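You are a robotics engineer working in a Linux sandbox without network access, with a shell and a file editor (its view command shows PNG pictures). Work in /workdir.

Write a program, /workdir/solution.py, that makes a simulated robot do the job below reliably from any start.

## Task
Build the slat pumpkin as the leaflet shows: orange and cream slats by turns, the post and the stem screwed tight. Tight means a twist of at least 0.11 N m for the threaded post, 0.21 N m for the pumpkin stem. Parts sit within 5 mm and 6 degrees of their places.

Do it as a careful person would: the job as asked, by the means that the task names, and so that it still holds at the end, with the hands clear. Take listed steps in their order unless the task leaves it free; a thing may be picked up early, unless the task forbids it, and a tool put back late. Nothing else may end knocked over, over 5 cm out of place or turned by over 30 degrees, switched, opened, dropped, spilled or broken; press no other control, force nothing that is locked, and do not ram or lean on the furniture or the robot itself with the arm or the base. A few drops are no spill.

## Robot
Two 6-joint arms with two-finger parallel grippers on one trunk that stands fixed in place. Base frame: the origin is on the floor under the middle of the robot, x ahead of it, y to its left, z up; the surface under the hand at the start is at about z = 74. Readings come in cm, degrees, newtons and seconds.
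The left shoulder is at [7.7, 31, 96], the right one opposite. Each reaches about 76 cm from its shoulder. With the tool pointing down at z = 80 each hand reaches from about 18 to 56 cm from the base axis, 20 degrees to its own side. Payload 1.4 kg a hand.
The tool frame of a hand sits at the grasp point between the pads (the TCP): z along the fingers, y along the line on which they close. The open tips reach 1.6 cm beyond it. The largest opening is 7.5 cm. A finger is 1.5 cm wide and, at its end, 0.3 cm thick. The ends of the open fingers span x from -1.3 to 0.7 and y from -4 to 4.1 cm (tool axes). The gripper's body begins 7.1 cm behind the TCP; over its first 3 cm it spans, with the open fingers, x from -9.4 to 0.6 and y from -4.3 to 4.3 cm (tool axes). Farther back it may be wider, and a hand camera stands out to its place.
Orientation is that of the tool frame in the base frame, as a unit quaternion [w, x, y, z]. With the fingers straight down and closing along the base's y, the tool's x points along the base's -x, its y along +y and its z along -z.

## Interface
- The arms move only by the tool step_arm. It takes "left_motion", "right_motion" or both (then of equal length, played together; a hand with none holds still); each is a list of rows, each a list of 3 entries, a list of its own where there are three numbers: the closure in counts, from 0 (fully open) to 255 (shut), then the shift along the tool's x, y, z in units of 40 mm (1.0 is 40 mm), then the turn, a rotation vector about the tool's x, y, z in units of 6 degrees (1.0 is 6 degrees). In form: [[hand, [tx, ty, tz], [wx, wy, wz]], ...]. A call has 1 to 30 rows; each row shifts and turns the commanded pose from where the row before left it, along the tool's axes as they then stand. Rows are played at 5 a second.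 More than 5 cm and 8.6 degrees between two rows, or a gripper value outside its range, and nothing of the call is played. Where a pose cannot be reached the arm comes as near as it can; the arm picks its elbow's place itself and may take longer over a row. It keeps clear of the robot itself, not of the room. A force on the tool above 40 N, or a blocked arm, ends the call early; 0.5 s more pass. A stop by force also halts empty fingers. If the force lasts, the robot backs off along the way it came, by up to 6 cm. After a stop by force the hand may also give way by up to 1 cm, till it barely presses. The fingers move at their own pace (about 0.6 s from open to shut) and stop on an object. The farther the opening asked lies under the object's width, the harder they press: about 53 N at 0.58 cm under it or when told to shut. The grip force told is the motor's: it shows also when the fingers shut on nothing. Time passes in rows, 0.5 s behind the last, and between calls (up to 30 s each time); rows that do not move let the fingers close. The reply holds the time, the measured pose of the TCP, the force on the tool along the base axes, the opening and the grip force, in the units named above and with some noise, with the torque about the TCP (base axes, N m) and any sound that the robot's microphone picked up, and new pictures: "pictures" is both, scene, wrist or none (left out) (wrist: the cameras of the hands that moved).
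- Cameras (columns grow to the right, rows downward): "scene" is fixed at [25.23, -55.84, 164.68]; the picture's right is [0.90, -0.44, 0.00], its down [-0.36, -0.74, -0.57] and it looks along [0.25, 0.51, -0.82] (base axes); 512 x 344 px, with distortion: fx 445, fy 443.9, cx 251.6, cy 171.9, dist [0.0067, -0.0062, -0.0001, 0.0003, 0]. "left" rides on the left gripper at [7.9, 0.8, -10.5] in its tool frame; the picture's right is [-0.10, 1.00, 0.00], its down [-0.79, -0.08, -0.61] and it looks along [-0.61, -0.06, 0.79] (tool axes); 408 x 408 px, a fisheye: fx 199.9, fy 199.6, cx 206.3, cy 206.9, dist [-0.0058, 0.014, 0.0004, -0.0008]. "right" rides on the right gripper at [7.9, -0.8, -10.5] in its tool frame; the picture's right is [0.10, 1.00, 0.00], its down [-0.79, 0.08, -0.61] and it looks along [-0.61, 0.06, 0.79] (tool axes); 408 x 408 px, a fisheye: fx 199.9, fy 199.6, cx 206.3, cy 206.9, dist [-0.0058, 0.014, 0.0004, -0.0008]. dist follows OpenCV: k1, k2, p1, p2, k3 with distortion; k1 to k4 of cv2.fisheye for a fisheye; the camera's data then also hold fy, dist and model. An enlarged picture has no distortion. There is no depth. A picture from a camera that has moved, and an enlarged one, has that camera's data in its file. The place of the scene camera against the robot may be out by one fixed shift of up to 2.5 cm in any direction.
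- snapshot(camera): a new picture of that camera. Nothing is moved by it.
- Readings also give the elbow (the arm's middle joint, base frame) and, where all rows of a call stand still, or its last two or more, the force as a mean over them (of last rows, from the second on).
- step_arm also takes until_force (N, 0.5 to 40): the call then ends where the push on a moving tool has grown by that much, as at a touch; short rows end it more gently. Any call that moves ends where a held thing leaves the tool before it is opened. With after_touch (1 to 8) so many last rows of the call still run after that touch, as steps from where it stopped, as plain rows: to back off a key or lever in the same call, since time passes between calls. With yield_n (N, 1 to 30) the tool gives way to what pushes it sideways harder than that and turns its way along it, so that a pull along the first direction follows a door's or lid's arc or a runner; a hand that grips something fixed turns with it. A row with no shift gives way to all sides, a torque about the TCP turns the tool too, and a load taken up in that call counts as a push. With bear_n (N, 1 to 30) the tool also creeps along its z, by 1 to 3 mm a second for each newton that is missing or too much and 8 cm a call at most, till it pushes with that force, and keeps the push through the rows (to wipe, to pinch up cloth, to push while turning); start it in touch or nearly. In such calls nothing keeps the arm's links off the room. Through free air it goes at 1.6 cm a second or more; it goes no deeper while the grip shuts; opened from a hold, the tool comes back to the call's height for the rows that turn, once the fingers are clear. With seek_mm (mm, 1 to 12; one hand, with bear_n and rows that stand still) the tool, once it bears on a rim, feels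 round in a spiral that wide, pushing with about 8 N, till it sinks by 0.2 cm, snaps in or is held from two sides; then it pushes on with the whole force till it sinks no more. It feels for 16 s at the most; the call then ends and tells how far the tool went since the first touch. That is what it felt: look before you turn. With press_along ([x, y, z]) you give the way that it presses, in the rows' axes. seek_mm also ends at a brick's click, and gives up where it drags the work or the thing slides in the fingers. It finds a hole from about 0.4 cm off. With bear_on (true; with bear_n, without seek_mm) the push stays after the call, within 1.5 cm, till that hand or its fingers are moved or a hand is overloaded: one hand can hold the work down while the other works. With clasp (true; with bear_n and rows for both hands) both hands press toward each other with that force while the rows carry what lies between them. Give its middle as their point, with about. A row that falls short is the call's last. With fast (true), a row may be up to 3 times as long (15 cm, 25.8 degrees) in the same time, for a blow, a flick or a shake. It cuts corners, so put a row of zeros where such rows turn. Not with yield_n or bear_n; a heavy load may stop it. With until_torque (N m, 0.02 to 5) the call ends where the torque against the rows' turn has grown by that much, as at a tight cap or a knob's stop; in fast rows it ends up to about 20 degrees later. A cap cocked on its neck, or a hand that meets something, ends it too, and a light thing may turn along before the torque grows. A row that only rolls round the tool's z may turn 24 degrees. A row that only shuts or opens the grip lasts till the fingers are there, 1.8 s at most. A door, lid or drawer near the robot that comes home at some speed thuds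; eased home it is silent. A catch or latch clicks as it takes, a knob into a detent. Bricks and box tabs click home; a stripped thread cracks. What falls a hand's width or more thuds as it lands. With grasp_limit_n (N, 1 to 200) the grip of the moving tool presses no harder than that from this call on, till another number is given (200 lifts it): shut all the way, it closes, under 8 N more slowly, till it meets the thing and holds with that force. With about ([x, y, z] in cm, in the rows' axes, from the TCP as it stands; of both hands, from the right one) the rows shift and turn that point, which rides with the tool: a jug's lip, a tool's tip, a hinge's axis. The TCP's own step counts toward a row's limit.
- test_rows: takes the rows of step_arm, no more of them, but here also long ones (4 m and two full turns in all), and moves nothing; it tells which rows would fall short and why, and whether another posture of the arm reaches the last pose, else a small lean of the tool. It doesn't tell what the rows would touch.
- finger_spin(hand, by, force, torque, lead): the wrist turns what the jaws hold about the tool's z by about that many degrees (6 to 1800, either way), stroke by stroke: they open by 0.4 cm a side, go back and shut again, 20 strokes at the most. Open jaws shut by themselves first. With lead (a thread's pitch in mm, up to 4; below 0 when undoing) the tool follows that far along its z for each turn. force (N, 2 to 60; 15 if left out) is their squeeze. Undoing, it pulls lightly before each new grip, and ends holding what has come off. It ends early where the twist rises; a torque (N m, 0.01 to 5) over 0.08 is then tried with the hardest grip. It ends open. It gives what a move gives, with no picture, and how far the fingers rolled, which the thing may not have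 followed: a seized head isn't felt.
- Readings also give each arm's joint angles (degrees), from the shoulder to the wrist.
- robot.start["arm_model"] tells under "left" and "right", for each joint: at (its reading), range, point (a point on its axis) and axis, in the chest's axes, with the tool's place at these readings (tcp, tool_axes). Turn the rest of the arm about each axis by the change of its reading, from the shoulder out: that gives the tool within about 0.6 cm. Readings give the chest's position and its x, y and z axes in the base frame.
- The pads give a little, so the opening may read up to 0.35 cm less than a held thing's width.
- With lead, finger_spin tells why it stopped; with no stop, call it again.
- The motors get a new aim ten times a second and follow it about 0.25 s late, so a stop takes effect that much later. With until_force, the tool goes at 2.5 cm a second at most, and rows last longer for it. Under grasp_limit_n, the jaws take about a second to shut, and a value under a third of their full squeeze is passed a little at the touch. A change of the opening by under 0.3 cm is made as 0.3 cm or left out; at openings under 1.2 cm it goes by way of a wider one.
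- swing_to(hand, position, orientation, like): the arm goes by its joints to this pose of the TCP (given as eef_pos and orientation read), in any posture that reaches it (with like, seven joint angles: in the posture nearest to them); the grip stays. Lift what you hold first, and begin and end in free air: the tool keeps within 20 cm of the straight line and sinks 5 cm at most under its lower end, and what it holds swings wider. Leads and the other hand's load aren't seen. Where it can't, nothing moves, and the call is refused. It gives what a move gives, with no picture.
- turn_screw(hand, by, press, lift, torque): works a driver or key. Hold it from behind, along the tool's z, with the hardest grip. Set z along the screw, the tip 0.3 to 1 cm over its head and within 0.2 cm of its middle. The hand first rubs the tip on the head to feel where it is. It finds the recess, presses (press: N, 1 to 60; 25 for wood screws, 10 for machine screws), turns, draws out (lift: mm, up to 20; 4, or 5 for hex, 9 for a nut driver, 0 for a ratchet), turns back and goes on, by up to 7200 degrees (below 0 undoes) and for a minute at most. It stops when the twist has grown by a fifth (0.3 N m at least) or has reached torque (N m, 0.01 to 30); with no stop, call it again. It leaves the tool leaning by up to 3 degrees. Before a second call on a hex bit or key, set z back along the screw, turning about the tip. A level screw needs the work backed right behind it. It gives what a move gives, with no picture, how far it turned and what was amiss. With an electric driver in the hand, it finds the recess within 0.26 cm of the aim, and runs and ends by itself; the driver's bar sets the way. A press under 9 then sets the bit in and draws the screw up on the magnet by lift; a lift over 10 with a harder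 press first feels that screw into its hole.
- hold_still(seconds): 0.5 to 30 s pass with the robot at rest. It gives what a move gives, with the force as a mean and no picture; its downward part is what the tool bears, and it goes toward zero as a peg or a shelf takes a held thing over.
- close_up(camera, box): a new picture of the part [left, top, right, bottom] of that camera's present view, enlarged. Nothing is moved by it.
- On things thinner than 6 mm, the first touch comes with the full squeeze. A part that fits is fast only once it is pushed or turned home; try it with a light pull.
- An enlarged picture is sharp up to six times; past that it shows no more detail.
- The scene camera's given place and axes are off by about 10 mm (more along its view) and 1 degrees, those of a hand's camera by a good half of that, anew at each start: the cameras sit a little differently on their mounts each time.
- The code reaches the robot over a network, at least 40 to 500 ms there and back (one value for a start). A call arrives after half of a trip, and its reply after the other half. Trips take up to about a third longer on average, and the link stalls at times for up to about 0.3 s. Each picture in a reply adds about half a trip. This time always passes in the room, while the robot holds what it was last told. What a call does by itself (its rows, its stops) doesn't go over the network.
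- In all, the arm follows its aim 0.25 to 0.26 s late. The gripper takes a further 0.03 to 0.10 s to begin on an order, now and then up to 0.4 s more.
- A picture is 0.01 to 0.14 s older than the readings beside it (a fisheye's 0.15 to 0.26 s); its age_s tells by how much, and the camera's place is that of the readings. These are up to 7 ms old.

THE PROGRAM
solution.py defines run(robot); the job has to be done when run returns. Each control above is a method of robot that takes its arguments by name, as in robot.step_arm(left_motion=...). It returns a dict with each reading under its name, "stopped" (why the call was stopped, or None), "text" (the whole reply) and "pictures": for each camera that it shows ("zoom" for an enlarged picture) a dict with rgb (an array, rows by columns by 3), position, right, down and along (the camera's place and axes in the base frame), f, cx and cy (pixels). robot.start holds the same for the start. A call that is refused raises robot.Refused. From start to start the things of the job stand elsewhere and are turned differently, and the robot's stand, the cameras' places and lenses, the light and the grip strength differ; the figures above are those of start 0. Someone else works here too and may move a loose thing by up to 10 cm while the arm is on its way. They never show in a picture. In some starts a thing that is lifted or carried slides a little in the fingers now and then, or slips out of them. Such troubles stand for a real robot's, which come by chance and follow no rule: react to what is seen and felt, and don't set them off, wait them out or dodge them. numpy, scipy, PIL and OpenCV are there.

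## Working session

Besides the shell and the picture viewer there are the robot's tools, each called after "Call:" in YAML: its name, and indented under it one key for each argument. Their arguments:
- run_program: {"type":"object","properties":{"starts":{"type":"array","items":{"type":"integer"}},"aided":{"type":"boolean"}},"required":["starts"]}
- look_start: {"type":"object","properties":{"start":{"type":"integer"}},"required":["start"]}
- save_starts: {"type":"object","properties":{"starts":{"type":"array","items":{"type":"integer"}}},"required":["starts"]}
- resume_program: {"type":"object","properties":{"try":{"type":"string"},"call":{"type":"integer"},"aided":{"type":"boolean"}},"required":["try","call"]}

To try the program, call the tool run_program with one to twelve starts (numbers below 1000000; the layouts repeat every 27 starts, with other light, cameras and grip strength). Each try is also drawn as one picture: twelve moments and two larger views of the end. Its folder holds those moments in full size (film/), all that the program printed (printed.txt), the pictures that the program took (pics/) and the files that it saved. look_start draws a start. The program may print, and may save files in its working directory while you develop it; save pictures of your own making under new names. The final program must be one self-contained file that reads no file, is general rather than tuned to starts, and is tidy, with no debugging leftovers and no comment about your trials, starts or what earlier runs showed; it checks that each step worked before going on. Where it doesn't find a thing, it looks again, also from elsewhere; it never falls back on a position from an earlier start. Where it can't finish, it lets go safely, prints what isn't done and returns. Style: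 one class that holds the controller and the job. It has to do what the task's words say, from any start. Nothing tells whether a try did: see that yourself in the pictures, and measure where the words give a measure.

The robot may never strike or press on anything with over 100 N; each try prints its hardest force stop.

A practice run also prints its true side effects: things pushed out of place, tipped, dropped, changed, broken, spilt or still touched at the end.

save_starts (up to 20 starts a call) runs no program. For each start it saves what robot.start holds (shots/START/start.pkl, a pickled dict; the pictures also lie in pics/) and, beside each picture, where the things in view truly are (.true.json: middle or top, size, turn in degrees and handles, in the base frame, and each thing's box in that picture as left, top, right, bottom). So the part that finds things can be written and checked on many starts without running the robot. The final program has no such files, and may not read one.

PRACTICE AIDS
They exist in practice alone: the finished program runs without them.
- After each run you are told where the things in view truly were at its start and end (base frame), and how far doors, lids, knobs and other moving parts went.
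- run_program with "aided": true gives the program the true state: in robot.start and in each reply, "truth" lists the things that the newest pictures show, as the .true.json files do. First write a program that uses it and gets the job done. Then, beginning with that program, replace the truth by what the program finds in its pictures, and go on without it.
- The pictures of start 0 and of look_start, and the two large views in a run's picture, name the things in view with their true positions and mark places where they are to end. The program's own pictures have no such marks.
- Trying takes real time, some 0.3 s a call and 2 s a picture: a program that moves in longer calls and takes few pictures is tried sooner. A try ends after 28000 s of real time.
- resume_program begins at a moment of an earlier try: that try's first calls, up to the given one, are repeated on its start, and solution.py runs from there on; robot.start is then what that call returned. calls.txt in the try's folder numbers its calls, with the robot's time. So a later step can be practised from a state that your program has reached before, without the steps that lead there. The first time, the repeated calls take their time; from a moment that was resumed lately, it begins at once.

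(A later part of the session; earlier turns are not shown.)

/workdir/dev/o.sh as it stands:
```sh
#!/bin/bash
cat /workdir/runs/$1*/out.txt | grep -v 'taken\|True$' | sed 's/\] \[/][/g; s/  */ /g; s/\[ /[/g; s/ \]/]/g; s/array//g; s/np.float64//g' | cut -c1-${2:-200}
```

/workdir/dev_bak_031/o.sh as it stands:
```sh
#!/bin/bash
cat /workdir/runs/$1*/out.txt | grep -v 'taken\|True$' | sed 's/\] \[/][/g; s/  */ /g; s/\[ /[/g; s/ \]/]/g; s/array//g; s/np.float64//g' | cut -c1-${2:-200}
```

```bash
cd /workdir/dev; wc -l *.py mk.sh o.sh | tail -80; cat mk.sh; cat a_head.py
```

```text
    17 e18.py
    16 e19.py
    25 e2.py
     9 e20.py
    21 e21.py
     6 e22.py
     6 e23.py
     3 e24.py
    10 e25.py
    32 e3.py
    45 e4.py
    36 e5.py
    55 e6.py
    16 e7.py
    15 e8.py
    13 e9.py
   168 e_slats.py
    32 f_job.py
    41 off.py
  1573 sol.py
    14 t1.py
     8 t10.py
    25 t11.py
    30 t12.py
    11 t13.py
     7 t14.py
    14 t15.py
    11 t16.py
    11 t17.py
    21 t18.py
    13 t19.py
    18 t2.py
    23 t20.py
    16 t21.py
    32 t22.py
    19 t23.py
    32 t24.py
    23 t25.py
    16 t26.py
    17 t27.py
    12 t28.py
     6 t29.py
    33 t3.py
    12 t30.py
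    19 t31.py
    58 t4.py
     8 t40.py
    23 t41.py
     5 t42.py
    19 t43.py
    23 t44.py
    11 t45.py
    20 t46.py
    18 t47.py
    28 t48.py
    21 t49.py
    16 t5.py
    27 t50.py
    26 t51.py
    34 t52.py
    33 t53.py
    15 t54.py
    19 t55.py
    16 t56.py
    15 t57.py
    11 t58.py
    14 t59.py
    23 t6.py
    13 t60.py
    19 t61.py
    27 t62.py
    15 t63.py
     7 t7.py
    17 t8.py
    11 t9.py
    60 vis.py
   110 z_dev.py
     2 mk.sh
     2 o.sh
  5025 total
#!/bin/bash
cd /workdir/dev; cat [a-y]_*.py z_dev.py "$@" > ../solution.py; cat [a-y]_*.py > sol.py; python3 -m py_compile ../solution.py
"""Builds the slat pumpkin: disc, post, five orange slats, five cream slats, leaf cap, stem.

Lengths are in cm and angles in degrees. Poses are 4 x 4 matrices in the base frame.
"""
from types import SimpleNamespace

import cv2
import numpy as np
from scipy.optimize import least_squares
from scipy.spatial.transform import Rotation

# The arms.
JOINTS = [0, 1, 3, 4, 5, 6]                                 # the real ones among the seven readings
FRICTION = np.array([0.27, 0.8, 0.65, 0.65, 0.66, 0.45])    # how far a moving joint trails its aim
STIFFNESS = np.array([1.4, 1.4, 1.4, 0.175, 0.175, 0.175])  # N m for a degree between aim and motor
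SLACK = np.array([0.16, 0.07, 0.02, 0.02, 0.06, 0.05])      # how far a link trails its motor
WRIST_FOLD = 105.0                                          # both wrist bends together; then the hand meets the forearm
FINGER_END = (0.68, 0.16, 1.58)                             # tool x, y beyond the pad, z
FINGER_HULL = [(x, y, z) for z, back, thick in ((1.7, -1.3, 0.4), (-7.0, -5.0, 2.2))
               for x in (back, 0.75) for y in (0.0, thick)]
CAMERA_PLACE = (7.92, 0.75, -10.46)                         # on the left hand; the right is mirrored
UP = np.array([0.0, 0.0, 1.0])

# The kit.
TABLE, TABLE_END = 74.0, 75.0                               # its height, and the x at which the leaflet stands
DISC_TOP = 76.4
DISC_RADIUS = 7.4
SLOT_INNER, SLOT_OUTER, SLOT_WIDTH = 2.38, 5.02, 0.64
POST_RADIUS, POST_LENGTH, STUD_RADIUS = 0.95, 13.0, 0.4
LOWER_STUD, UPPER_STUD = 1.2, 2.3                           # how far they stand out of the disc and the post
STUD_TIP = POST_LENGTH + UPPER_STUD
RACK_TOP, RACK_PITCH = 76.0, 4.1
SLAT_CORNERS = [                                            # from the disc's axis and top, without the tab
    (1.12, 0.0), (6.32, 0.0), (7.32, 0.55), (8.17, 1.55), (8.82, 3.1), (9.22, 4.9), (9.32, 6.5), (9.17, 8.3),
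    (8.72, 9.7), (8.12, 10.8), (7.32, 11.7), (6.42, 12.3), (5.52, 12.55), (4.62, 12.45), (3.72, 12.1),
    (3.02, 11.6), (1.97, 11.6), (1.97, 12.5), (1.75, 12.8), (1.12, 12.8)]
TAB_CORNER = np.array([4.85, 0.0, -1.3])                    # the outer end of the tab's underside
CAP_RADIUS, CAP_HEIGHT, CAP_HOLLOW = 2.7, 2.2, 1.0
CAP_TOP = POST_LENGTH - CAP_HOLLOW + CAP_HEIGHT             # above the disc's top, once it sits
LEAF_CORNERS = [(2.6, -0.6), (3.35, -1.45), (4.65, -1.6), (6.1, -0.8), (7.1, 0.0),
                (6.1, 0.8), (4.65, 1.6), (3.35, 1.45), (2.6, 0.6)]
STEM_PROFILE = [(1.5, 0.0), (1.5, 1.45), (1.3, 2.6), (1.3, 4.1), (1.42, 4.6), (1.22, 4.8)]

# The way of working.
WORK_SPOT = np.array([29.0, 0.0, DISC_TOP])                 # here both hands reach the work from straight above
PECKS = [(0, 0), (0, 0), (0, 0), (0.15, 0), (-0.15, 0), (0, 0), (0, 0.13), (0, -0.13),
         (0.15, 0), (-0.15, 0), (0.28, 0), (-0.28, 0)]      # how far ahead of a stud and beside it to try
SLAT_GRIP, SLAT_PITCH = np.array([5.8, 0.0, 10.2]), 23.0    # where the fingers take a slat, and their lean
SLIDE_COST = np.array([0.15, 0.06, 0.012])                  # against a slide ahead, one downward and a turn
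HIGH = 99.0                                                 # a height at which a hand may cross the table
CLEAR = 93.0                                                # a height above all that stands on the table


def turn(vector):
    """The rotation matrix of a rotation vector."""
    return cv2.Rodrigues(np.radians(np.asarray(vector, float)))[0]


def turn_vector(rotation):
    return np.degrees(Rotation.from_matrix(rotation[:3, :3]).as_rotvec())


def frame(place=(0, 0, 0), rotation=None):
    pose = np.eye(4)
    pose[:3, 3] = place
    if rotation is not None:
        pose[:3, :3] = rotation
    return pose


def upright(place, yaw=0.0):
    return frame(place, turn([0, 0, yaw]))


def tool_pose(place, yaw, pitch):
    """Fingers down, leaning forward by pitch, with the camera looking along the heading yaw."""
    return frame(place, turn([0, 0, yaw]) @ turn([0, -pitch, 0]) @ np.diag([-1.0, 1.0, -1.0]))


def inverse(pose):
    return frame(-pose[:3, :3].T @ pose[:3, 3], pose[:3, :3].T)


def carry(pose, points):
    return np.asarray(points, float) @ pose[:3, :3].T + pose[:3, 3]


def shifted(pose, shift):
    return frame(pose[:3, 3] + shift, pose[:3, :3])


def turned(pose, vector, pivot):
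    """The pose turned about a point; both are given in the base frame."""
    rotation = turn(vector)
    return frame(pivot + rotation @ (pose[:3, 3] - pivot), rotation @ pose[:3, :3])


def nudged(pose, step):
    """The pose after a small shift and turn along its own axes."""
    return pose @ frame(step[:3], turn(step[3:]))


def gap(pose, goal):
    """The shift and the turn that lead from one pose to another, along the base axes."""
    return np.r_[goal[:3, 3] - pose[:3, 3], turn_vector(goal[:3, :3] @ pose[:3, :3].T)]


def heading(vector):
    return np.degrees(np.arctan2(vector[1], vector[0]))


def looking(tool):
    """The heading along which the camera of a tool looks."""
    return heading(tool[:3, 2] - tool[:3, 0])


def outward(yaw):
    return np.array([np.cos(np.radians(yaw)), np.sin(np.radians(yaw)), 0.0])


def wrap(angle, period=360.0):
    return (angle + period / 2) % period - period / 2


def length(vector):
    return float(np.linalg.norm(vector))


def circle(middle, radius, count=16):
    return np.asarray(middle, float) + radius * np.array([outward(a) for a in np.arange(count) * 360 / count])


def tool_at(arm, angles, jacobian=False):
    """Forward kinematics; on request also the tool's motion for a degree of each joint."""
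    rotation, shift, axes, points = np.eye(3), np.zeros(3), [], []
    for axis, point, change in zip(arm.axes, arm.points, angles - arm.rest):
        axes.append(rotation @ axis)
        points.append(rotation @ point + shift)
        rotation = rotation @ turn(axis * change)
        shift = points[-1] - rotation @ point
    pose = frame(shift, rotation) @ arm.rest_pose
    if not jacobian:
        return pose
    axes = np.array(axes)
    return pose, np.vstack([np.radians(np.cross(axes, pose[:3, 3] - np.array(points))).T, axes.T])


def angles_for(arm, goal, near):
    """Inverse kinematics; None where the pose is out of the arm's reach."""
    angles = np.array(near, float)
    for _ in range(40):
        pose, jacobian = tool_at(arm, angles, True)
        miss = gap(pose, goal)
        if np.abs(miss).max() < 1e-3:
            return angles
        step = np.linalg.solve(jacobian.T @ jacobian + 1e-4 * np.eye(6), jacobian.T @ miss)
        angles += step * min(1.0, 20 / np.abs(step).max())
        angles[2] = max(angles[2], 14.0)
    return None


def droop(arm, angles):
    """How far the hand's weight bends the two wrist joints past their motors."""
    pose, jacobian = tool_at(arm, angles, True)
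    lever = pose[:3, :3] @ [-3.9, 0.0, -12.0]
    sinking = -(np.degrees(jacobian[2]) + np.cross(jacobian[3:].T, lever)[:, 2])
    torque = 0.12 * sinking
    return np.array([0, 0, 0, 0.43, 0, 0]) * torque + np.array([0, 0, 0, 0.25, 0.16, 0]) * np.tanh(torque / 0.1)


def make_view(picture, pose=None):
    """A picture with its lens and the pose of its camera."""
    if pose is None:
        axes = np.array([picture['right'], picture['down'], picture['along']], float).T
        pose = frame(picture['position'], Rotation.from_matrix(axes).as_matrix())
    rgb = np.asarray(picture['rgb'], np.float32)
    return SimpleNamespace(
        rgb=rgb, hidden=np.zeros(rgb.shape[:2], np.uint8), pose=pose, model=picture.get('model'),
        focal=np.array([picture['f'], picture.get('fy', picture['f'])], float),
        centre=np.array([picture['cx'], picture['cy']], float),
        bend=np.array(picture.get('dist', [0, 0, 0, 0]), float))


def project(view, points):
    local = (np.asarray(points, float) - view.pose[:3, 3]) @ view.pose[:3, :3]
    k = view.bend
    if view.model == 'fisheye':
        aside = np.hypot(local[..., :1], local[..., 1:2]) + 1e-9
        angle = np.arctan2(aside, local[..., 2:])
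        a = angle ** 2
        flat = local[..., :2] / aside * angle * (1 + a * (k[0] + a * (k[1] + a * (k[2] + a * k[3]))))
    else:
        flat = local[..., :2] / np.maximum(local[..., 2:], 1e-3)
        a = np.minimum((flat ** 2).sum(-1, keepdims=True), 2.0)
        flat = flat * (1 + a * (k[0] + a * k[1]))
    return flat * view.focal + view.centre


def in_picture(view, pixels, margin=2):
    height, width = view.rgb.shape[:2]
    inside = ((pixels >= margin) & (pixels <= [width - 1 - margin, height - 1 - margin])).all(-1)
    if view.model == 'fisheye':
        inside &= np.linalg.norm(pixels - view.centre, axis=-1) < 1.08 * view.focal[0]
    return inside


def sample(image, pixels):
    flat = pixels.reshape(-1, 2).astype(np.float32)
    padded = np.vstack([flat, np.zeros((-len(flat) % 1024, 2), np.float32)]).reshape(-1, 1024, 2)
    values = cv2.remap(image, padded[..., 0], padded[..., 1], cv2.INTER_LINEAR, borderMode=cv2.BORDER_REPLICATE)
    return values.reshape((-1,) + image.shape[2:])[:len(flat)].reshape(pixels.shape[:-1] + image.shape[2:])


def level_grid(middle, half, step):
    """A square of points on a level plane, x along the rows and y along the columns."""
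    marks = np.arange(-round(half / step), round(half / step) + 1) * step
    x, y = np.meshgrid(marks, marks, indexing='ij')
    return np.asarray(middle, float) + np.stack([x, y, 0 * x], -1)


def slot_pattern(yaw, step, scale):
    grid = level_grid([0, 0, 0], 6.0, step) / scale
    radius = np.hypot(grid[..., 0], grid[..., 1])
    off = np.radians(wrap(np.degrees(np.arctan2(grid[..., 1], grid[..., 0])) - yaw, 36))
    along, across = radius * np.cos(off), np.abs(radius * np.sin(off))
    slots = (along > SLOT_INNER) & (along < SLOT_OUTER) & (across < SLOT_WIDTH / 2 + 0.03)
    slots = cv2.GaussianBlur(slots.astype(np.float32), (0, 0), 0.12 / step)
    face = (radius > 1.2) & (radius < 5.9)
    return ((slots - slots[face].mean()) * face).astype(np.float32)


def find_slots(view, middle, half, step=0.12):
    """Searches a level square for the disc's ten dark slots. Gives a score and the disc's pose."""
    grid = level_grid(middle, half + 6.0, step)
    pixels = project(view, grid)
    grey = sample(view.rgb.mean(-1), pixels)
    kernel = cv2.getStructuringElement(cv2.MORPH_ELLIPSE, (int(1.4 / step) | 1,) * 2)
    dark = np.clip(1 - (grey + 3) / (cv2.morphologyEx(grey, cv2.MORPH_CLOSE, kernel) + 3), 0, 0.6)
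    dark = (dark * in_picture(view, pixels)).astype(np.float32)
    best, eye = (-1.0, None), view.pose[:3, 3]
    for scale in (0.93, 1.0, 1.07):
        for yaw in np.arange(0.0, 36.0, 3.0):
            pattern = slot_pattern(yaw, step, scale)
            match = cv2.matchTemplate(dark, pattern, cv2.TM_CCORR) / np.maximum(pattern, 0).sum()
            row, column = np.unravel_index(match.argmax(), match.shape)
            if match[row, column] > best[0]:
                place = grid[row + len(pattern) // 2, column + len(pattern) // 2]
                best = float(match[row, column]), upright(eye + (place - eye) / scale, yaw)
    return best


def solid(rings, spacing=0.45):
    """The edges of a solid, given as level rings of corners that run counter-clockwise, from the bottom up.

    There is a row for each point on the edges, with its place, the way along the edge and the
    normals of the two faces that meet there.
    """
    rings = np.array(rings, float)
    sides, rises = np.roll(rings, -1, 1) - rings, rings[1:] - rings[:-1]
    walls = np.cross(sides[:-1], rises)
    walls /= np.linalg.norm(walls, axis=2, keepdims=True)
    faces = np.concatenate([0 * rings[:1] - UP, walls, 0 * rings[:1] + UP])
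    rows = []

    def edge(start, span, first, second):
        count = max(1, round(length(span) / spacing))
        rows.extend([start + span * (k + 0.5) / count, span / length(span), first, second] for k in range(count))

    for level, corner in np.ndindex(rings.shape[:2]):
        edge(rings[level, corner], sides[level, corner], faces[level, corner], faces[level + 1, corner])
        if level < len(walls):
            edge(rings[level, corner], rises[level, corner], walls[level, corner], walls[level, corner - 1])
    return np.array(rows)


def prism(corners, low, high, spacing=0.45):
    return solid([[(x, y, z) for x, y in corners] for z in (low, high)], spacing)


def rod(profile, sides=24, spacing=0.45):
    """The edges of a turned part, from its radius at each height."""
    return solid([circle([0, 0, z], radius, sides) for radius, z in profile], spacing)


def moved_edges(pose, edges):
    edges = edges @ pose[:3, :3].T
    edges[:, 0] += pose[:3, 3]
    return edges


def cut(edges, low=-np.inf, high=np.inf, front=np.inf):
    """The edges between two heights that lie behind the x given as front."""
    x, _, z = edges[:, 0].T
    return edges[(z > low) & (z < high) & (x < front)]


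def creases(edges):
    """These edges, made to count whenever they are in view and not only when they lie on the outline."""
    edges = edges.copy()
    edges[:, 2], edges[:, 3] = UP, -UP
    return edges


def slat_edges(spacing):
    return moved_edges(frame(rotation=turn([90, 0, 0])), prism(SLAT_CORNERS, -0.3, 0.3, spacing))


def in_slots(edges, slots):
    """Copies of these edges, turned about the disc's axis to each of these slots."""
    return np.vstack([edges[:0]] + [moved_edges(upright([0, 0, 0], 36 * slot), edges) for slot in slots])


def slot_edges(slots):
    """The rims of these slots of the disc, in the form that prism gives."""
    rims = [([along, side * SLOT_WIDTH / 2, 0], side * np.array([0, 1, 0]))
            for along in np.linspace(SLOT_INNER + 0.25, SLOT_OUTER - 0.25, 7) for side in (1, -1)]
    rims += [([along, across, 0], side * np.array([1, 0, 0]))
             for across in (-0.13, 0.0, 0.13) for along, side in ((SLOT_INNER, -1), (SLOT_OUTER, 1))]
    return in_slots(np.array([[point, np.cross(way, UP), UP + 0.01 * way, -UP] for point, way in rims]), slots)


def on_outline(edges, eye):
    """Which points of the edges lie on the thing's outline, seen from eye (in the thing's frame)."""
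    rays = eye[..., None, :] - edges[:, 0]
    return (rays * edges[:, 2]).sum(-1) * (rays * edges[:, 3]).sum(-1) < 0


def tints(view):
    """Brightness, red against blue and green against both, on a scale that the light does not change."""
    red, green, blue = np.moveaxis(np.log(view.rgb + 14), -1, 0)
    return np.dstack([(red + green + blue) / 3, 1.2 * (red - blue), 2.0 * green - red - blue])


def cover(view, points):
    """Notes that the picture shows nothing but some other thing within the hull of these points."""
    local = (points - view.pose[:3, 3]) @ view.pose[:3, 2]
    pixels = project(view, points[local > 0.5])
    if len(pixels) > 2:
        hull = cv2.convexHull(np.round(np.clip(pixels, -5000, 5000)).astype(np.int32))
        cv2.fillConvexPoly(view.hidden, hull, 1)
        cv2.polylines(view.hidden, [hull], True, 1, 5)


def in_sight(view, pixels, margin=3):
    columns, rows = np.moveaxis(np.clip(np.round(pixels), 0, np.array(view.hidden.shape[::-1]) - 1).astype(int), -1, 0)
    return in_picture(view, pixels, margin) & (view.hidden[rows, columns] == 0)


def outline_scores(view, edges, poses, blur, even=False):
    """For each pose, how well the thing's outline lies on edges of the picture (0 to 1).

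    With even, the ends of a thing that stands upright in the picture count as much as its long sides.
    """
    poses = np.asarray(poses)
    scale = view.focal[0] / np.median(np.linalg.norm(poses[:, :3, 3] - view.pose[:3, 3], axis=1))
    sigma = max(0.8, blur * scale)
    smooth = cv2.GaussianBlur(tints(view), (0, 0), sigma) * sigma * 2.5
    slopes = [np.gradient(smooth, axis=axis) for axis in (1, 0)]
    scores = []
    for part in np.array_split(poses, 1 + len(poses) * len(edges) // 400000):
        eyes = np.einsum('mi,mij->mj', view.pose[:3, 3] - part[:, :3, 3], part[:, :3, :3])
        which, edge = np.nonzero(on_outline(edges, eyes))
        points, tangents = np.einsum('nij,nkj->kni', part[which, :3, :3], edges[edge, :2])
        points += part[which, :3, 3]
        pixels = project(view, points)
        along = (project(view, points + 0.01 * tangents) - pixels) * 100 / scale
        size = np.linalg.norm(along, axis=1) + 1e-9
        x, y = (along / size[:, None]).T[:, :, None]
        right, down = (sample(slope, pixels) for slope in slopes)
        step = np.linalg.norm(y * right - x * down, axis=1) - 1.5 * np.linalg.norm(x * right + y * down, axis=1)
        step, seen, shares = np.tanh(np.maximum(step, 0) / 0.2), in_sight(view, pixels), []
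        for weight in (size * x[:, 0] ** 4, size * y[:, 0] ** 4) if even else (size,):
            hits, total, whole = (np.bincount(which, weight * value, len(part)) for value in (seen * step, seen, 1))
            shares.append(hits / np.maximum(total, 0.35 * whole + 1e-9))
        scores.append(np.mean(shares, 0))
    return np.concatenate(scores)


def poses_about(pose, x=0.0, y=0.0, yaw=0.0, step=0.2, yaw_step=3.0):
    """Poses up to so far from this one along its own x and y and about its own z."""
    def marks(reach, step):
        return np.arange(-round(reach / step), round(reach / step) + 1) * step
    poses = np.array([pose @ upright([0, 0, 0], angle) for angle in marks(yaw, yaw_step)])
    shifts = np.array([[a, b, 0] for a in marks(x, step) for b in marks(y, step)]) @ pose[:3, :3].T
    poses = np.repeat(poses[None], len(shifts), 0)
    poses[:, :, :3, 3] += shifts[:, None]
    return poses.reshape(-1, 4, 4)


def trace_edges(view, image, points, normals, tangents, reach):
    """Finds the nearest step in the image beside each point of an outline.

    A grey image has to grow brighter along the normal; in a colour image any step counts.
    Gives the pixels found, the outline's normals in the picture and the steps' heights.
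    """
    pixels = project(view, points)
    along = project(view, points + 0.01 * tangents) - pixels
    along /= np.linalg.norm(along, axis=1, keepdims=True) + 1e-12
    across = np.c_[-along[:, 1], along[:, 0]]
    across *= np.where(((project(view, points + 0.01 * normals) - pixels) * across).sum(1) < 0, -1, 1)[:, None]
    marks = np.arange(-reach - 1, reach + 1.01, 0.5)
    spots = (pixels[:, None, None] + marks[None, :, None, None] * across[:, None, None]
             + np.array([-1.0, 0.0, 1.0])[None, None, :, None] * along[:, None, None])
    profile = sample(image, spots).mean(2)
    steps = profile[:, 2:] - profile[:, :-2]
    if steps.ndim == 3:
        steps = np.linalg.norm(steps, axis=2)
    marks = marks[1:-1]
    peak = np.clip((steps * np.exp(-0.5 * (marks / (1.2 * reach)) ** 2)).argmax(1), 1, len(marks) - 2)
    before, height, after = (steps[np.arange(len(peak)), peak + k] for k in (-1, 0, 1))
    offset = marks[peak] + 0.5 * np.clip(0.5 * (before - after) / np.minimum(before - 2 * height + after, -1e-6), -1, 1)
    return pixels + offset[:, None] * across, across, np.maximum(height, 0)


def fit_outline(view, edges, guess, spread, reaches=(0.3, 0.2, 0.12, 0.12), pivot=(0, 0, 0), dark=False):
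    """Fits a thing's pose to the edges in a picture.

    spread tells how far the pose may be from the guess, as a shift along and a turn about the
    thing's own axes at the pivot; dark, that the thing is darker than what lies around it. Gives
    the pose, the share of its outline that lies on an edge and the doubt left in each of the six ways.
    """
    spread, back = np.asarray(spread, float), frame(-np.asarray(pivot, float))
    guess, edges = guess @ frame(pivot), moved_edges(back, edges)
    image = cv2.GaussianBlur(view.rgb.mean(-1) if dark else view.rgb, (0, 0), 0.7)
    change, share, information = np.zeros(6), 0.0, np.zeros((6, 6))
    for reach in reaches:
        pose = nudged(guess, change)
        outline = edges[on_outline(edges, carry(inverse(pose), view.pose[:3, 3]))]
        outline = outline[in_sight(view, project(view, carry(pose, outline[:, 0])), 5)]
        if len(outline) < 8:
            return pose @ back, 0.0, spread
        points, placed = outline[:, 0], carry(pose, outline[:, 0])
        reach = max(2, round(reach * view.focal[0] / np.median(np.linalg.norm(placed - view.pose[:3, 3], axis=1))))
        normals, tangents = (outline[:, 2] + outline[:, 3]) @ pose[:3, :3].T, outline[:, 1] @ pose[:3, :3].T
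        found, across, height = trace_edges(view, image, placed, normals, tangents, reach)
        trust = np.clip(height / (np.percentile(height, 60 if dark else 40) + 1e-6), 0, 1) ** 2

        def misses(step):
            return ((project(view, carry(nudged(guess, step), points)) - found) * across).sum(1)

        for _ in range(4):
            miss = misses(change)
            jacobian = np.array([(misses(change + 1e-3 * e) - miss) / 1e-3 for e in np.eye(6)]).T
            weight = trust / (1 + (miss / max(0.5, reach / 4)) ** 2)
            information = jacobian.T @ (jacobian * weight[:, None]) + np.diag(spread ** -2)
            change = change - np.linalg.solve(information, jacobian.T @ (weight * miss) + change / spread ** 2)
        share = float(((np.abs(misses(change)) < max(1.0, reach / 4)) & (trust > 0.05)).mean())
    return nudged(guess, change) @ back, share, np.sqrt(np.diag(np.linalg.inv(information)))


def finger_ends(view):
    """The pixels of the two open fingers' ends in an enlarged picture, or None."""
    grey = cv2.GaussianBlur(view.rgb.mean(-1), (0, 0), 0.8)[:200]
    grey = cv2.resize(grey, None, fx=4, fy=4, interpolation=cv2.INTER_CUBIC)
    ends = []
    for start in (0, grey.shape[1] // 2):
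        half = grey[:, start:start + grey.shape[1] // 2]
        finger, ground = np.percentile(half[-80:], 5), np.median(half[:half.shape[0] // 2])
        if ground < 1.25 * finger:
            return None
        _, labels, stats, _ = cv2.connectedComponentsWithStats((half < (finger + ground) / 2).astype(np.uint8))
        rows, columns = np.nonzero(labels == 1 + stats[1:, cv2.CC_STAT_AREA].argmax())
        end = rows < rows.min() + 12
        if rows.min() == 0 or np.ptp(columns[end]) > 80:
            return None
        ends.append([(start + columns[end].mean() + 0.5) / 4 - 0.5, (rows.min() + 0.5) / 4 - 0.5])
    return np.array(ends)


SLAT_EDGES = slat_edges(0.6)
HORN_CORNERS = [(1.12, -0.3), (1.75, -0.3), (1.75, 0.3), (1.12, 0.3)]
HELD_SLAT_EDGES = np.vstack([                               # its foot, its horn's top and its shoulder
    cut(prism(HORN_CORNERS, 0, 12.8, 0.03), high=0.6, front=1.3),
    creases(cut(prism(HORN_CORNERS, 0, 12.8, 0.1), low=12.79)),
    [edge for edge in cut(slat_edges(0.08), low=12.0) if edge[0, 0] > 3 and abs(edge[1, 1]) > 0.9]])
DISC_EDGES = rod([(DISC_RADIUS, TABLE - DISC_TOP), (DISC_RADIUS, -0.2)], 48, 1.0)
POST_EDGES = np.vstack([rod([(POST_RADIUS, 0), (POST_RADIUS, POST_LENGTH)]),
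                        rod([(STUD_RADIUS, POST_LENGTH), (STUD_RADIUS, POST_LENGTH + UPPER_STUD)])])
POST_RIM_EDGES = creases(cut(POST_EDGES, POST_LENGTH - 0.01, POST_LENGTH + 0.01, front=-0.45))
STEM_EDGES = moved_edges(upright([0, 0, 0], 22.5), rod(STEM_PROFILE, 8, 0.3))
CAP_EDGES = np.vstack([rod([(CAP_RADIUS, 0), (CAP_RADIUS, CAP_HEIGHT - 0.1), (CAP_RADIUS - 0.1, CAP_HEIGHT)], 40)] + [
    prism(np.array(LEAF_CORNERS) * side, CAP_HEIGHT - 0.42, CAP_HEIGHT - 0.1) for side in (1, -1)])
STUD_EDGES = np.vstack([rod([(POST_RADIUS, POST_LENGTH - 0.1), (POST_RADIUS, POST_LENGTH)]),
                        rod([(STUD_RADIUS, POST_LENGTH), (STUD_RADIUS, STUD_TIP - 0.1), (0.3, STUD_TIP)], 16, 0.15)])
SHOULDER_EDGES = in_slots(cut(SLAT_EDGES, 11.0), range(10))
CAP_SEAT = frame([0, 0, POST_LENGTH - CAP_HOLLOW])

# The loose parts: their edges, those that show before they are picked up and those that show in the
# hand; their tints against the table's, and points that show them; the turns in which they look
# different, and those that a grip may give them; the height at which they stand; the height of the
# grip, the fingers' opening for it and their width in it; how deep their bore begins.
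POST = SimpleNamespace(
    name='post', edges=POST_EDGES, shown=cut(POST_EDGES, 3.2), in_hand=np.vstack([POST_EDGES, POST_RIM_EDGES]),
    tint=(-0.15, 0.45, 0.07), probes=[(0, 0, 5), (0, 0, 8), (0, 0, 11)], turns=[0], twists=(0,),
    level=TABLE + 0.6, grip=12.7, opening=4.5, width=1.8, mouth=0.0)
CAP = SimpleNamespace(
    name='cap', edges=CAP_EDGES, shown=CAP_EDGES, in_hand=CAP_EDGES,
    tint=(-0.35, 0.12, 0.67), probes=circle([0, 0, CAP_HEIGHT], 1.7, 5), turns=range(0, 180, 6),
    twists=(0, -5, 5, -10, 10), level=TABLE, grip=2.2, opening=7.5, width=5.25, mouth=CAP_HOLLOW)
STEM = SimpleNamespace(
    name='stem', edges=STEM_EDGES, shown=STEM_EDGES, in_hand=STEM_EDGES,
    tint=(-0.75, 0.34, -0.04), probes=[(0, 0, 1), (0, 0, 2.5), (0, 0, 4)], turns=[0, 15, 30],
    twists=(0, -11.25, 11.25, 22.5), level=TABLE, grip=3.9, opening=5.0, width=2.5, mouth=0.0)


def locate(view, part, middle, half):
    """Searches a square of the table for a standing part. Gives its pose, or None."""
    places = level_grid([middle[0], middle[1], part.level], half, 0.3).reshape(-1, 3)
    image = cv2.GaussianBlur(tints(view), (0, 0), 1.0)
    around = project(view, level_grid([middle[0], middle[1], TABLE], half + 8, 0.5).reshape(-1, 3))
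    around = sample(image, around[in_sight(view, around)])
    if len(around) < 30:
        return None
    table = np.median(around[around[:, 1] <= np.median(around[:, 1])], axis=0)
    pixels = project(view, places[:, None] + part.probes)
    likeness = np.exp(-0.5 * (((sample(image, pixels) - table - part.tint) / [0.4, 0.2, 0.2]) ** 2).sum(-1))
    likeness = (likeness * in_sight(view, pixels)).mean(1) * (places[:, 0] < TABLE_END)
    likely = np.argsort(-likeness)[:12000 // len(part.turns)]
    likely = likely[likeness[likely] > 0.3]
    if not len(likely):
        return None
    poses = np.array([upright(place, yaw) for place in places[likely] for yaw in part.turns])
    scores = outline_scores(view, part.shown, poses, 0.13) * np.repeat(likeness[likely], len(part.turns)) ** 0.3
    pose, share, _ = fit_outline(view, part.shown, poses[scores.argmax()], [0.5, 0.5, 0.2, 0.4, 0.4, 6])
    return pose if share > 0.5 and outline_scores(view, part.shown, [pose], 0.13)[0] > 0.5 else None


def track_held(view, hand, edges, held, twists=(0,), spread=(0.3, 0.3, 0.3, 1, 1, 4)):
    """Measures how a thing that hangs upright has slid and turned between the pads, from its last pose held.

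    twists are the turns about its own axis from which the fit sets out. Gives its pose in the tool's frame.
    """
    tcp, across = hand[:3, 3], hand[:3, 1]
    ahead = np.cross(across, UP) / length(across[:2])
    upward = np.cross(ahead, across)
    slides = np.array(np.meshgrid(np.arange(-0.6, 0.61, 0.15), np.arange(-1.5, 0.71, 0.1), np.arange(-10.0, 11)))
    slides = slides.reshape(3, -1).T
    leaning = {lean: turned(hand @ held, lean * across, tcp) for lean in set(slides[:, 2])}
    poses = np.array([shifted(leaning[lean], x * ahead + z * upward) for x, z, lean in slides])
    costs = np.abs(slides) @ SLIDE_COST
    best = np.repeat(np.argsort(costs - outline_scores(view, edges, poses, 0.1, even=True))[:4], len(twists))
    fits = [fit_outline(view, edges, poses[index] @ upright([0, 0, 0], twist), spread, (0.25, 0.15, 0.1, 0.08),
                        pivot=carry(inverse(poses[index]), tcp)) for index, twist in zip(best, 4 * twists)]
    scores = outline_scores(view, edges, [fit[0] for fit in fits], 0.05, even=True)
    pose, share, _ = fits[(scores - costs[best]).argmax()]
    return inverse(hand) @ pose if share > 0.4 else held


def slat_redness(view, pose):
    """Tells orange from cream, by the narrow faces along the slat's top."""
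    pixels = project(view, carry(pose, [[x, 0, z] for x, z in SLAT_CORNERS[10:]]))
    return float(np.median(sample(tints(view), pixels)[:, 1]))


def closure_for(width):
    return int(round(np.clip(255 * (1 - width / 7.5), 0, 255)))
```

```bash
cd /workdir/dev; cat b_core.py
```

```text
class PumpkinBuilder:
    """The controller of both arms, and the job."""

    def __init__(self, robot):
        self.robot = robot
        self.reading = robot.start
        self.left, self.right = self.make_arm('left', 1), self.make_arm('right', -1)
        self.disc = None        # the disc's pose, at the middle of its top
        self.disc_stays = []    # x, y and yaw of each place where the disc has been seen at rest
        self.sightings = []
        self.busy = None        # the arm that is not parked
        self.post_set = self.cap_set = False
        self.racked = []        # the slats as they were found in the racks
        self.filled = set()     # the slots that have a slat

    # ---- The arms ----

    def make_arm(self, name, side):
        start = self.robot.start
        model, chest = start['arm_model'][name], np.array(start['chest position'], float)
        axes = np.array(model['axis'], float)[JOINTS]
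        rest_pose = frame(chest + model['tcp'], Rotation.from_matrix(np.array(model['tool_axes']).T).as_matrix())
        lens = make_view(start['pictures'][name])
        mount = frame(np.array(CAMERA_PLACE) * [1, side, 1], rest_pose[:3, :3].T @ lens.pose[:3, :3])
        arm = SimpleNamespace(
            name=name, side=side, rest=np.array(model['at'], float)[JOINTS], rest_pose=rest_pose,
            axes=axes / np.linalg.norm(axes, axis=1, keepdims=True), points=chest + np.array(model['point'])[JOINTS],
            limits=np.array(model['range'], float)[JOINTS].T, lens=lens, drawn_mount=mount, mount=mount,
            offsets=np.zeros(6), foot=np.zeros(3), errors=np.zeros(15), finger_sights=[], way=np.zeros(6), closure=0,
            load=None, held=None)   # the edges of what the hand holds, and its pose in the tool's frame
        arm.motors = arm.rest.copy()
        arm.aim = arm.rest.copy()
        arm.ahead = angles_for(arm, tool_pose([37, 30 * side, 88], 0, 0), [0, 25, 85, 55, 90, 0])
        return arm

    def call(self, control, **arguments):
        reply = getattr(self.robot, control)(**arguments)
        if 'left_eef_pos' in reply:
            self.reading = reply
            for arm in (self.left, self.right):
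                arm.motors = self.read_motors(arm)
        return reply

    def read_motors(self, arm):
        """The motor angles, refined by the finer reading of the tool's pose."""
        angles = np.array(self.reading[arm.name + '_joint angles'], float)[JOINTS]
        w, x, y, z = self.reading[arm.name + '_orientation']
        read = frame(self.reading[arm.name + '_eef_pos'], Rotation.from_quat([x, y, z, w]).as_matrix())
        pose, jacobian = tool_at(arm, angles, True)
        weights = np.array([1, 1, 1, 0.2, 0.2, 0.2]) / 0.015
        system = np.vstack([jacobian * weights[:, None], np.eye(6) / 0.04])
        return angles + np.linalg.lstsq(system, np.r_[gap(pose, read) * weights, np.zeros(6)], rcond=None)[0]

    def width(self, arm):
        return self.reading[arm.name + '_width']

    def bent(self, arm):
        """The links' angles but for the joints' constant offsets."""
        return arm.motors + droop(arm, arm.motors) - SLACK * arm.way

    def hand(self, arm):
        """Where the tool truly is."""
        return shifted(tool_at(arm, self.bent(arm) + arm.offsets), arm.foot)

    def motors_for(self, arm, pose, margin=1.5):
        """The motor angles that truly bring the tool to this pose, or None."""
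        swing = heading(pose[:3, 3] - arm.points[0])
        roll = wrap(heading(pose[:3, :3] @ [-1, 0, 1]) - swing)
        links = angles_for(arm, shifted(pose, -arm.foot), [-arm.side * swing, 25, 85, 55, 90, arm.side * roll])
        if links is None:
            return None
        motors = links - droop(arm, links) - arm.offsets
        room = min((np.minimum(motors, links) - arm.limits[0]).min(), (arm.limits[1] - np.maximum(motors, links)).min(),
                   WRIST_FOLD - links[3] - abs(links[4] - 90), motors[2] / 12)
        return motors if room > margin else None

    def within_reach(self, arm, pose, pivot=None, margin=2.0):
        """The pose itself or, leaning away from the shoulder about the pivot, the nearest one in reach."""
        pivot = pose[:3, 3] if pivot is None else pivot
        axis = np.cross(outward(heading(pose[:3, 3] - arm.points[0])), UP)
        for lean in range(0, 61, 2):
            leaning = turned(pose, axis * lean, pivot)
            if self.motors_for(arm, leaning, margin) is not None:
                return leaning
        raise RuntimeError(f'the {arm.name} arm does not reach {np.round(pose[:3, 3], 1)}')

    def drawn_in(self, arm, pose):
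        """The pose itself or the nearest one in reach on the way to the shoulder."""
        for distance in range(25):
            nearer = shifted(pose, -distance * outward(self.facing(arm, pose[:3, 3])))
            if self.motors_for(arm, nearer, 2.5) is not None:
                return nearer
        return self.within_reach(arm, pose)

    def least_pitch(self, arm, pose_at, pitches):
        """The first of these pitches for which the arm reaches with ease; for a steep one, barely."""
        for pitch in pitches:
            if self.motors_for(arm, pose_at(pitch), 3.5 if pitch < 42 else 2.2) is not None:
                return pitch
        return None

    def play(self, arm, aims, rest=0, **options):
        """Sends the arm's aim through these motor angles, a row for each."""
        poses = [tool_at(arm, aim) for aim in [arm.aim] + list(aims)]
        rows = []
        for here, there in zip(poses, poses[1:]):
            step = inverse(here) @ there
            rows.append([arm.closure, (step[:3, 3] / 4).tolist(), (turn_vector(step) / 6).tolist()])
        rows += [[arm.closure, [0, 0, 0], [0, 0, 0]]] * rest
        for first in range(0, len(rows), 30):
            before = arm.motors
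            reply = self.call('step_arm', **{arm.name + '_motion': rows[first:first + 30]}, **options)
            if reply['stopped'] or 'out of reach' in reply['text']:
                moved = np.abs(arm.motors - before) > 0.15
                arm.way = np.where(moved, np.sign(arm.motors - before), arm.way)
                arm.aim = arm.motors.copy()
                return reply
        if len(aims):
            arm.aim = np.array(aims[-1])
        return reply

    def follow(self, arm, goals, pace=2.5, rest=1, lead=0.0, **options):
        """Takes the motors through these angles, aiming ahead of each by its friction and by lead."""
        aims, here, last_aim = [], arm.motors, arm.aim
        for goal in goals:
            change = gap(tool_at(arm, here), tool_at(arm, goal))
            count = int(np.ceil(max(length(change[:3]) / pace, length(change[3:]) / 6.0,
                                    np.abs(goal - here).max() / 7.0, 1e-3)))
            moving = np.abs(goal - here) > 0.04
            arm.way = np.where(moving, np.sign(goal - here), arm.way)
            for k in range(1, count + 1):
                aim = here + (goal - here) * k / count + arm.way * FRICTION + lead
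                change = gap(tool_at(arm, last_aim), tool_at(arm, aim))
                parts = int(np.ceil(max(length(change[:3]) / 4.5, length(change[3:]) / 8.0, 1e-3)))
                aims += [last_aim + (aim - last_aim) * n / parts for n in range(1, parts + 1)]
                last_aim = aim
            here = goal
        return self.play(arm, aims, rest, **options)

    def need_motors(self, arm, pose):
        motors = self.motors_for(arm, pose)
        if motors is None:
            raise RuntimeError(f'the {arm.name} arm does not reach {np.round(pose[:3, 3], 1)}')
        return motors

    def swing(self, arm, *poses, **options):
        """Goes through these poses by the joints."""
        return self.follow(arm, [self.need_motors(arm, pose) for pose in poses], **options)

    def glide(self, arm, *poses, pace=1.5, start=None, **options):
        """Goes through these poses on straight lines, leaning where the arm's reach asks for it."""
        here, path = self.hand(arm) if start is None else start, []
        for pose in poses:
            change = gap(here, pose)
            count = int(np.ceil(max(length(change[:3]) / pace, length(change[3:]) / 5.5, 1e-3)))
            for k in range(1, count + 1):
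                part = change * k / count
                path.append(self.within_reach(arm, frame(here[:3, 3] + part[:3], turn(part[3:]) @ here[:3, :3])))
            here = pose
        return self.swing(arm, *path, pace=1.2 * pace, **options)

    def land(self, arm, high, low, pace=0.3):
        """Goes by way of one pose to another, making up for what the tool was off at the first."""
        self.glide(arm, high, pace=1.0)
        self.reckon_aim(arm, 1.0)
        self.glide(arm, low, pace=pace)

    @staticmethod
    def reckon_aim(arm, share):
        """After a move through free air, corrects the aim on record by how far the motors trail it."""
        arm.aim = arm.aim + share * (arm.motors + arm.way * FRICTION - arm.aim)

    def peck(self, arm, pose, rise, sink):
        """Lifts the tool over this pose and lowers it straight down past it."""
        top = shifted(pose, rise * UP)
        self.glide(arm, top, pace=0.7, rest=0)
        self.glide(arm, shifted(pose, -sink * UP), start=top, pace=0.3)

    def lift(self, arm, height, pace=1.2):
        self.glide(arm, shifted(self.hand(arm), height * UP), pace=pace, rest=0)

    def travel(self, arm, pose):
        """Goes to this pose over all that stands on the table; the other hand gets out of the way first."""
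        if self.busy not in (None, arm):
            self.park(self.busy)
        self.busy = arm
        here, pose = self.hand(arm), self.drawn_in(arm, pose)
        high = HIGH if arm.load is None else max(HIGH, CLEAR + self.hang(arm, here))
        start, end = (self.drawn_in(arm, shifted(low, max(0, high - low[2, 3]) * UP)) for low in (here, pose))
        if here[2, 3] < high - 1.5:
            self.glide(arm, start, pace=2.5, rest=0)
        if pose[2, 3] < high - 1.5:
            self.swing(arm, end, pace=3.5, rest=0)
            self.glide(arm, pose, start=end, pace=2.5, rest=2)
        else:
            self.swing(arm, pose, pace=3.5, rest=2)
        self.reckon_aim(arm, 0.5)

    @staticmethod
    def hang(arm, tool):
        """How far the hand's load hangs below the TCP in this pose."""
        return tool[2, 3] - carry(tool @ arm.held, arm.load[:, 0])[:, 2].min()

    def park(self, arm):
        self.travel(arm, self.park_pose(arm))
        self.busy = None

    def push_lead(self, arm, point, force):
        """How far the aim has to lead the motors for this point of the tool to push with this force."""
        pose, jacobian = tool_at(arm, arm.motors, True)
        motion = np.degrees(jacobian[:3]).T + np.cross(jacobian[3:].T, pose[:3, :3] @ point)
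        return motion @ force / 100 / STIFFNESS

    def ease(self, arm, aim, rows=3, **options):
        """Brings the aim evenly to these motor angles."""
        return self.play(arm, [arm.aim + (aim - arm.aim) * (k + 1) / rows for k in range(rows)], rest=1, **options)

    def set_fingers(self, arm, width):
        """Opens to this width, or shuts (0). Gives the width reached."""
        arm.closure = closure_for(width)
        self.play(arm, [], rest=1)
        self.play(arm, [], rest=2)
        return self.width(arm)

    def holds(self, arm):
        return self.width(arm) > 0.25

    def release(self, arm, opening):
        """Stops pushing, then opens the fingers."""
        self.ease(arm, arm.motors, 2)
        self.set_fingers(arm, opening)
        arm.load = arm.held = None

    def carried(self, arm):
        """The pose of what the hand holds."""
        return self.hand(arm) @ arm.held

    @staticmethod
    def holding(arm, place, yaw):
        """The tool's pose, looking along yaw, in which the held part stands upright at this place."""
        tool = inverse(arm.held)
        return upright(place, yaw - looking(tool)) @ tool

    # ---- The cameras and their calibration ----

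    def camera(self, arm):
        return self.hand(arm) @ arm.mount

    def close_up(self, arm, points, border=10):
        """An enlarged picture, from this hand, of the part that shows these points."""
        arm.lens.pose = self.camera(arm)
        pixels = project(arm.lens, points)
        size = np.array(arm.lens.rgb.shape[1::-1])
        low = np.clip(pixels.min(0) - border, 0, size - 40)
        high = np.clip(pixels.max(0) + border, low + 40, size)
        reply = self.call('close_up', camera=arm.name, box=[int(v) for v in (*low, *high)])
        view = make_view(reply['pictures']['zoom'], self.camera(arm))
        hand, half = self.hand(arm), self.width(arm) / 2
        for side in (1, -1):
            cover(view, carry(hand, [[x, side * (half + y), z] for x, y, z in FINGER_HULL]))
        cover(view, carry(hand, [[x, y, -6.5] for x in (-9, 1) for y in (-5, 5)]))
        return view

    def sight_fingers(self, arm):
        """Notes where the open fingers' ends show in the hand's camera."""
        view = make_view(self.call('close_up', camera=arm.name, box=[136, 160, 276, 300])['pictures']['zoom'])
        ends = finger_ends(view)
        if ends is None:
            return False
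        flat = (ends - view.centre) / view.focal
        sight = self.width(arm), flat
        if np.abs(self.finger_misses(arm.drawn_mount, *sight)).max() > 1.8:
            return False
        arm.finger_sights.append(sight)
        return True

    @staticmethod
    def finger_misses(mount, width, flat):
        x, beyond, z = FINGER_END
        local = carry(inverse(mount), [[x, side * (width / 2 + beyond), z] for side in (-1, 1)])
        return ((local[:, :2] / local[:, 2:] - flat) * local[:, 2:]).ravel()

    def sight_disc(self, arm, doubt=2.5):
        """Measures the disc's pose by its slots, as this hand's camera sees it. None if it is not there."""
        middle = self.disc[:3, 3]
        view = self.close_up(arm, circle(middle, 5.5 + doubt), 4)
        score, pose = find_slots(view, middle, doubt + 1.0)
        if score < 0.2:
            return None
        pose, share, doubts = fit_outline(view, slot_edges(range(10)), pose, [3, 3, 3, 8, 8, 8],
                                          (0.45, 0.3, 0.2, 0.12, 0.12), dark=True)
        if share < 0.45:
            return None
        self.sightings.append(SimpleNamespace(
            arm=arm, angles=self.bent(arm), seen=inverse(view.pose) @ pose, stay=len(self.disc_stays) - 1,
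            noise=np.hypot(0.4 * doubts, [0.05, 0.05, 0.08, 0.13, 0.13, 0.08])))
        return pose

    def disc_moved(self, pose):
        """Begins a new stay of the disc, at about this pose."""
        self.disc = pose
        self.disc_stays.append(np.r_[pose[:2, 3], heading(pose[:3, 0])])

    @staticmethod
    def apply_errors(arm, errors):
        """The tool's reading is nearly true straight ahead; the arm's foot makes up for the offsets there."""
        arm.errors, arm.offsets, arm.mount = errors, errors[:6], nudged(arm.drawn_mount, errors[6:12])
        arm.foot = errors[12:] + tool_at(arm, arm.ahead)[:3, 3] - tool_at(arm, arm.ahead + arm.offsets)[:3, 3]

    @staticmethod
    def sighted_pose(sighting):
        arm = sighting.arm
        return shifted(tool_at(arm, sighting.angles + arm.offsets), arm.foot) @ arm.mount @ sighting.seen

    def calibrate(self):
        """Fits joint offsets, camera mounts and the disc's places to all that has been sighted."""
        arms = (self.left, self.right)
        usual = np.tile([0.6, 0.8, 1.0, 3.0, 1.5, 2.5, 0.5, 0.5, 0.9, 0.7, 0.7, 0.7, 0.3, 0.3, 0.2], 2)
        stays = np.array(self.disc_stays).reshape(-1, 3)
        for index, sighting in {s.stay: s for s in self.sightings}.items():
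            stays[index, 2] += wrap(heading(self.sighted_pose(sighting)[:3, 0]) - stays[index, 2], 36)

        def misses(values):
            parts = [values[:30] / usual, (values[30:] - stays.ravel()) / 30]
            for arm, errors in zip(arms, values[:30].reshape(2, 15)):
                self.apply_errors(arm, errors)
                parts += [self.finger_misses(arm.mount, *sight) / 0.015 for sight in arm.finger_sights]
            for sighting in self.sightings:
                x, y, yaw = values[30 + 3 * sighting.stay:][:3]
                seen = self.sighted_pose(sighting)
                parts.append(np.r_[seen[:3, 3] - [x, y, DISC_TOP], np.degrees(seen[:2, 2]),
                                   wrap(heading(seen[:3, 0]) - yaw, 36)] / sighting.noise)
            return np.concatenate(parts)

        values = np.r_[self.left.errors, self.right.errors, stays.ravel()]
        weights = np.ones(len(misses(values)))
        for _ in range(3):
            values = least_squares(lambda v: misses(v) * weights, values, method='lm', max_nfev=4 * len(values)).x
            weights = (1 + (misses(values) / 3) ** 2) ** -0.5
        self.disc_stays = list(values[30:].reshape(-1, 3))
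        if self.disc_stays:
            x, y, yaw = self.disc_stays[-1]
            self.disc = upright([x, y, DISC_TOP], yaw)
        return misses(values)

    # ---- Places for the hands ----

    def park_pose(self, arm):
        return tool_pose([26, 38 * arm.side, 99], 0, 15)

    def viewing_pose(self, arm, place, yaw, pitch, height, dip=22.0):
        """A pose at this height from which the camera sees the place clear of the fingers."""
        pose = tool_pose([0, 0, height], yaw, pitch)
        eye = carry(pose, CAMERA_PLACE)
        slope = np.tan(np.radians(pitch + 37.6 - dip))
        spot = eye + (eye[2] - place[2]) * slope * outward(yaw)
        return shifted(pose, (place - spot) * [1, 1, 0])

    def facing(self, arm, place):
        return heading(place - arm.points[0])
```

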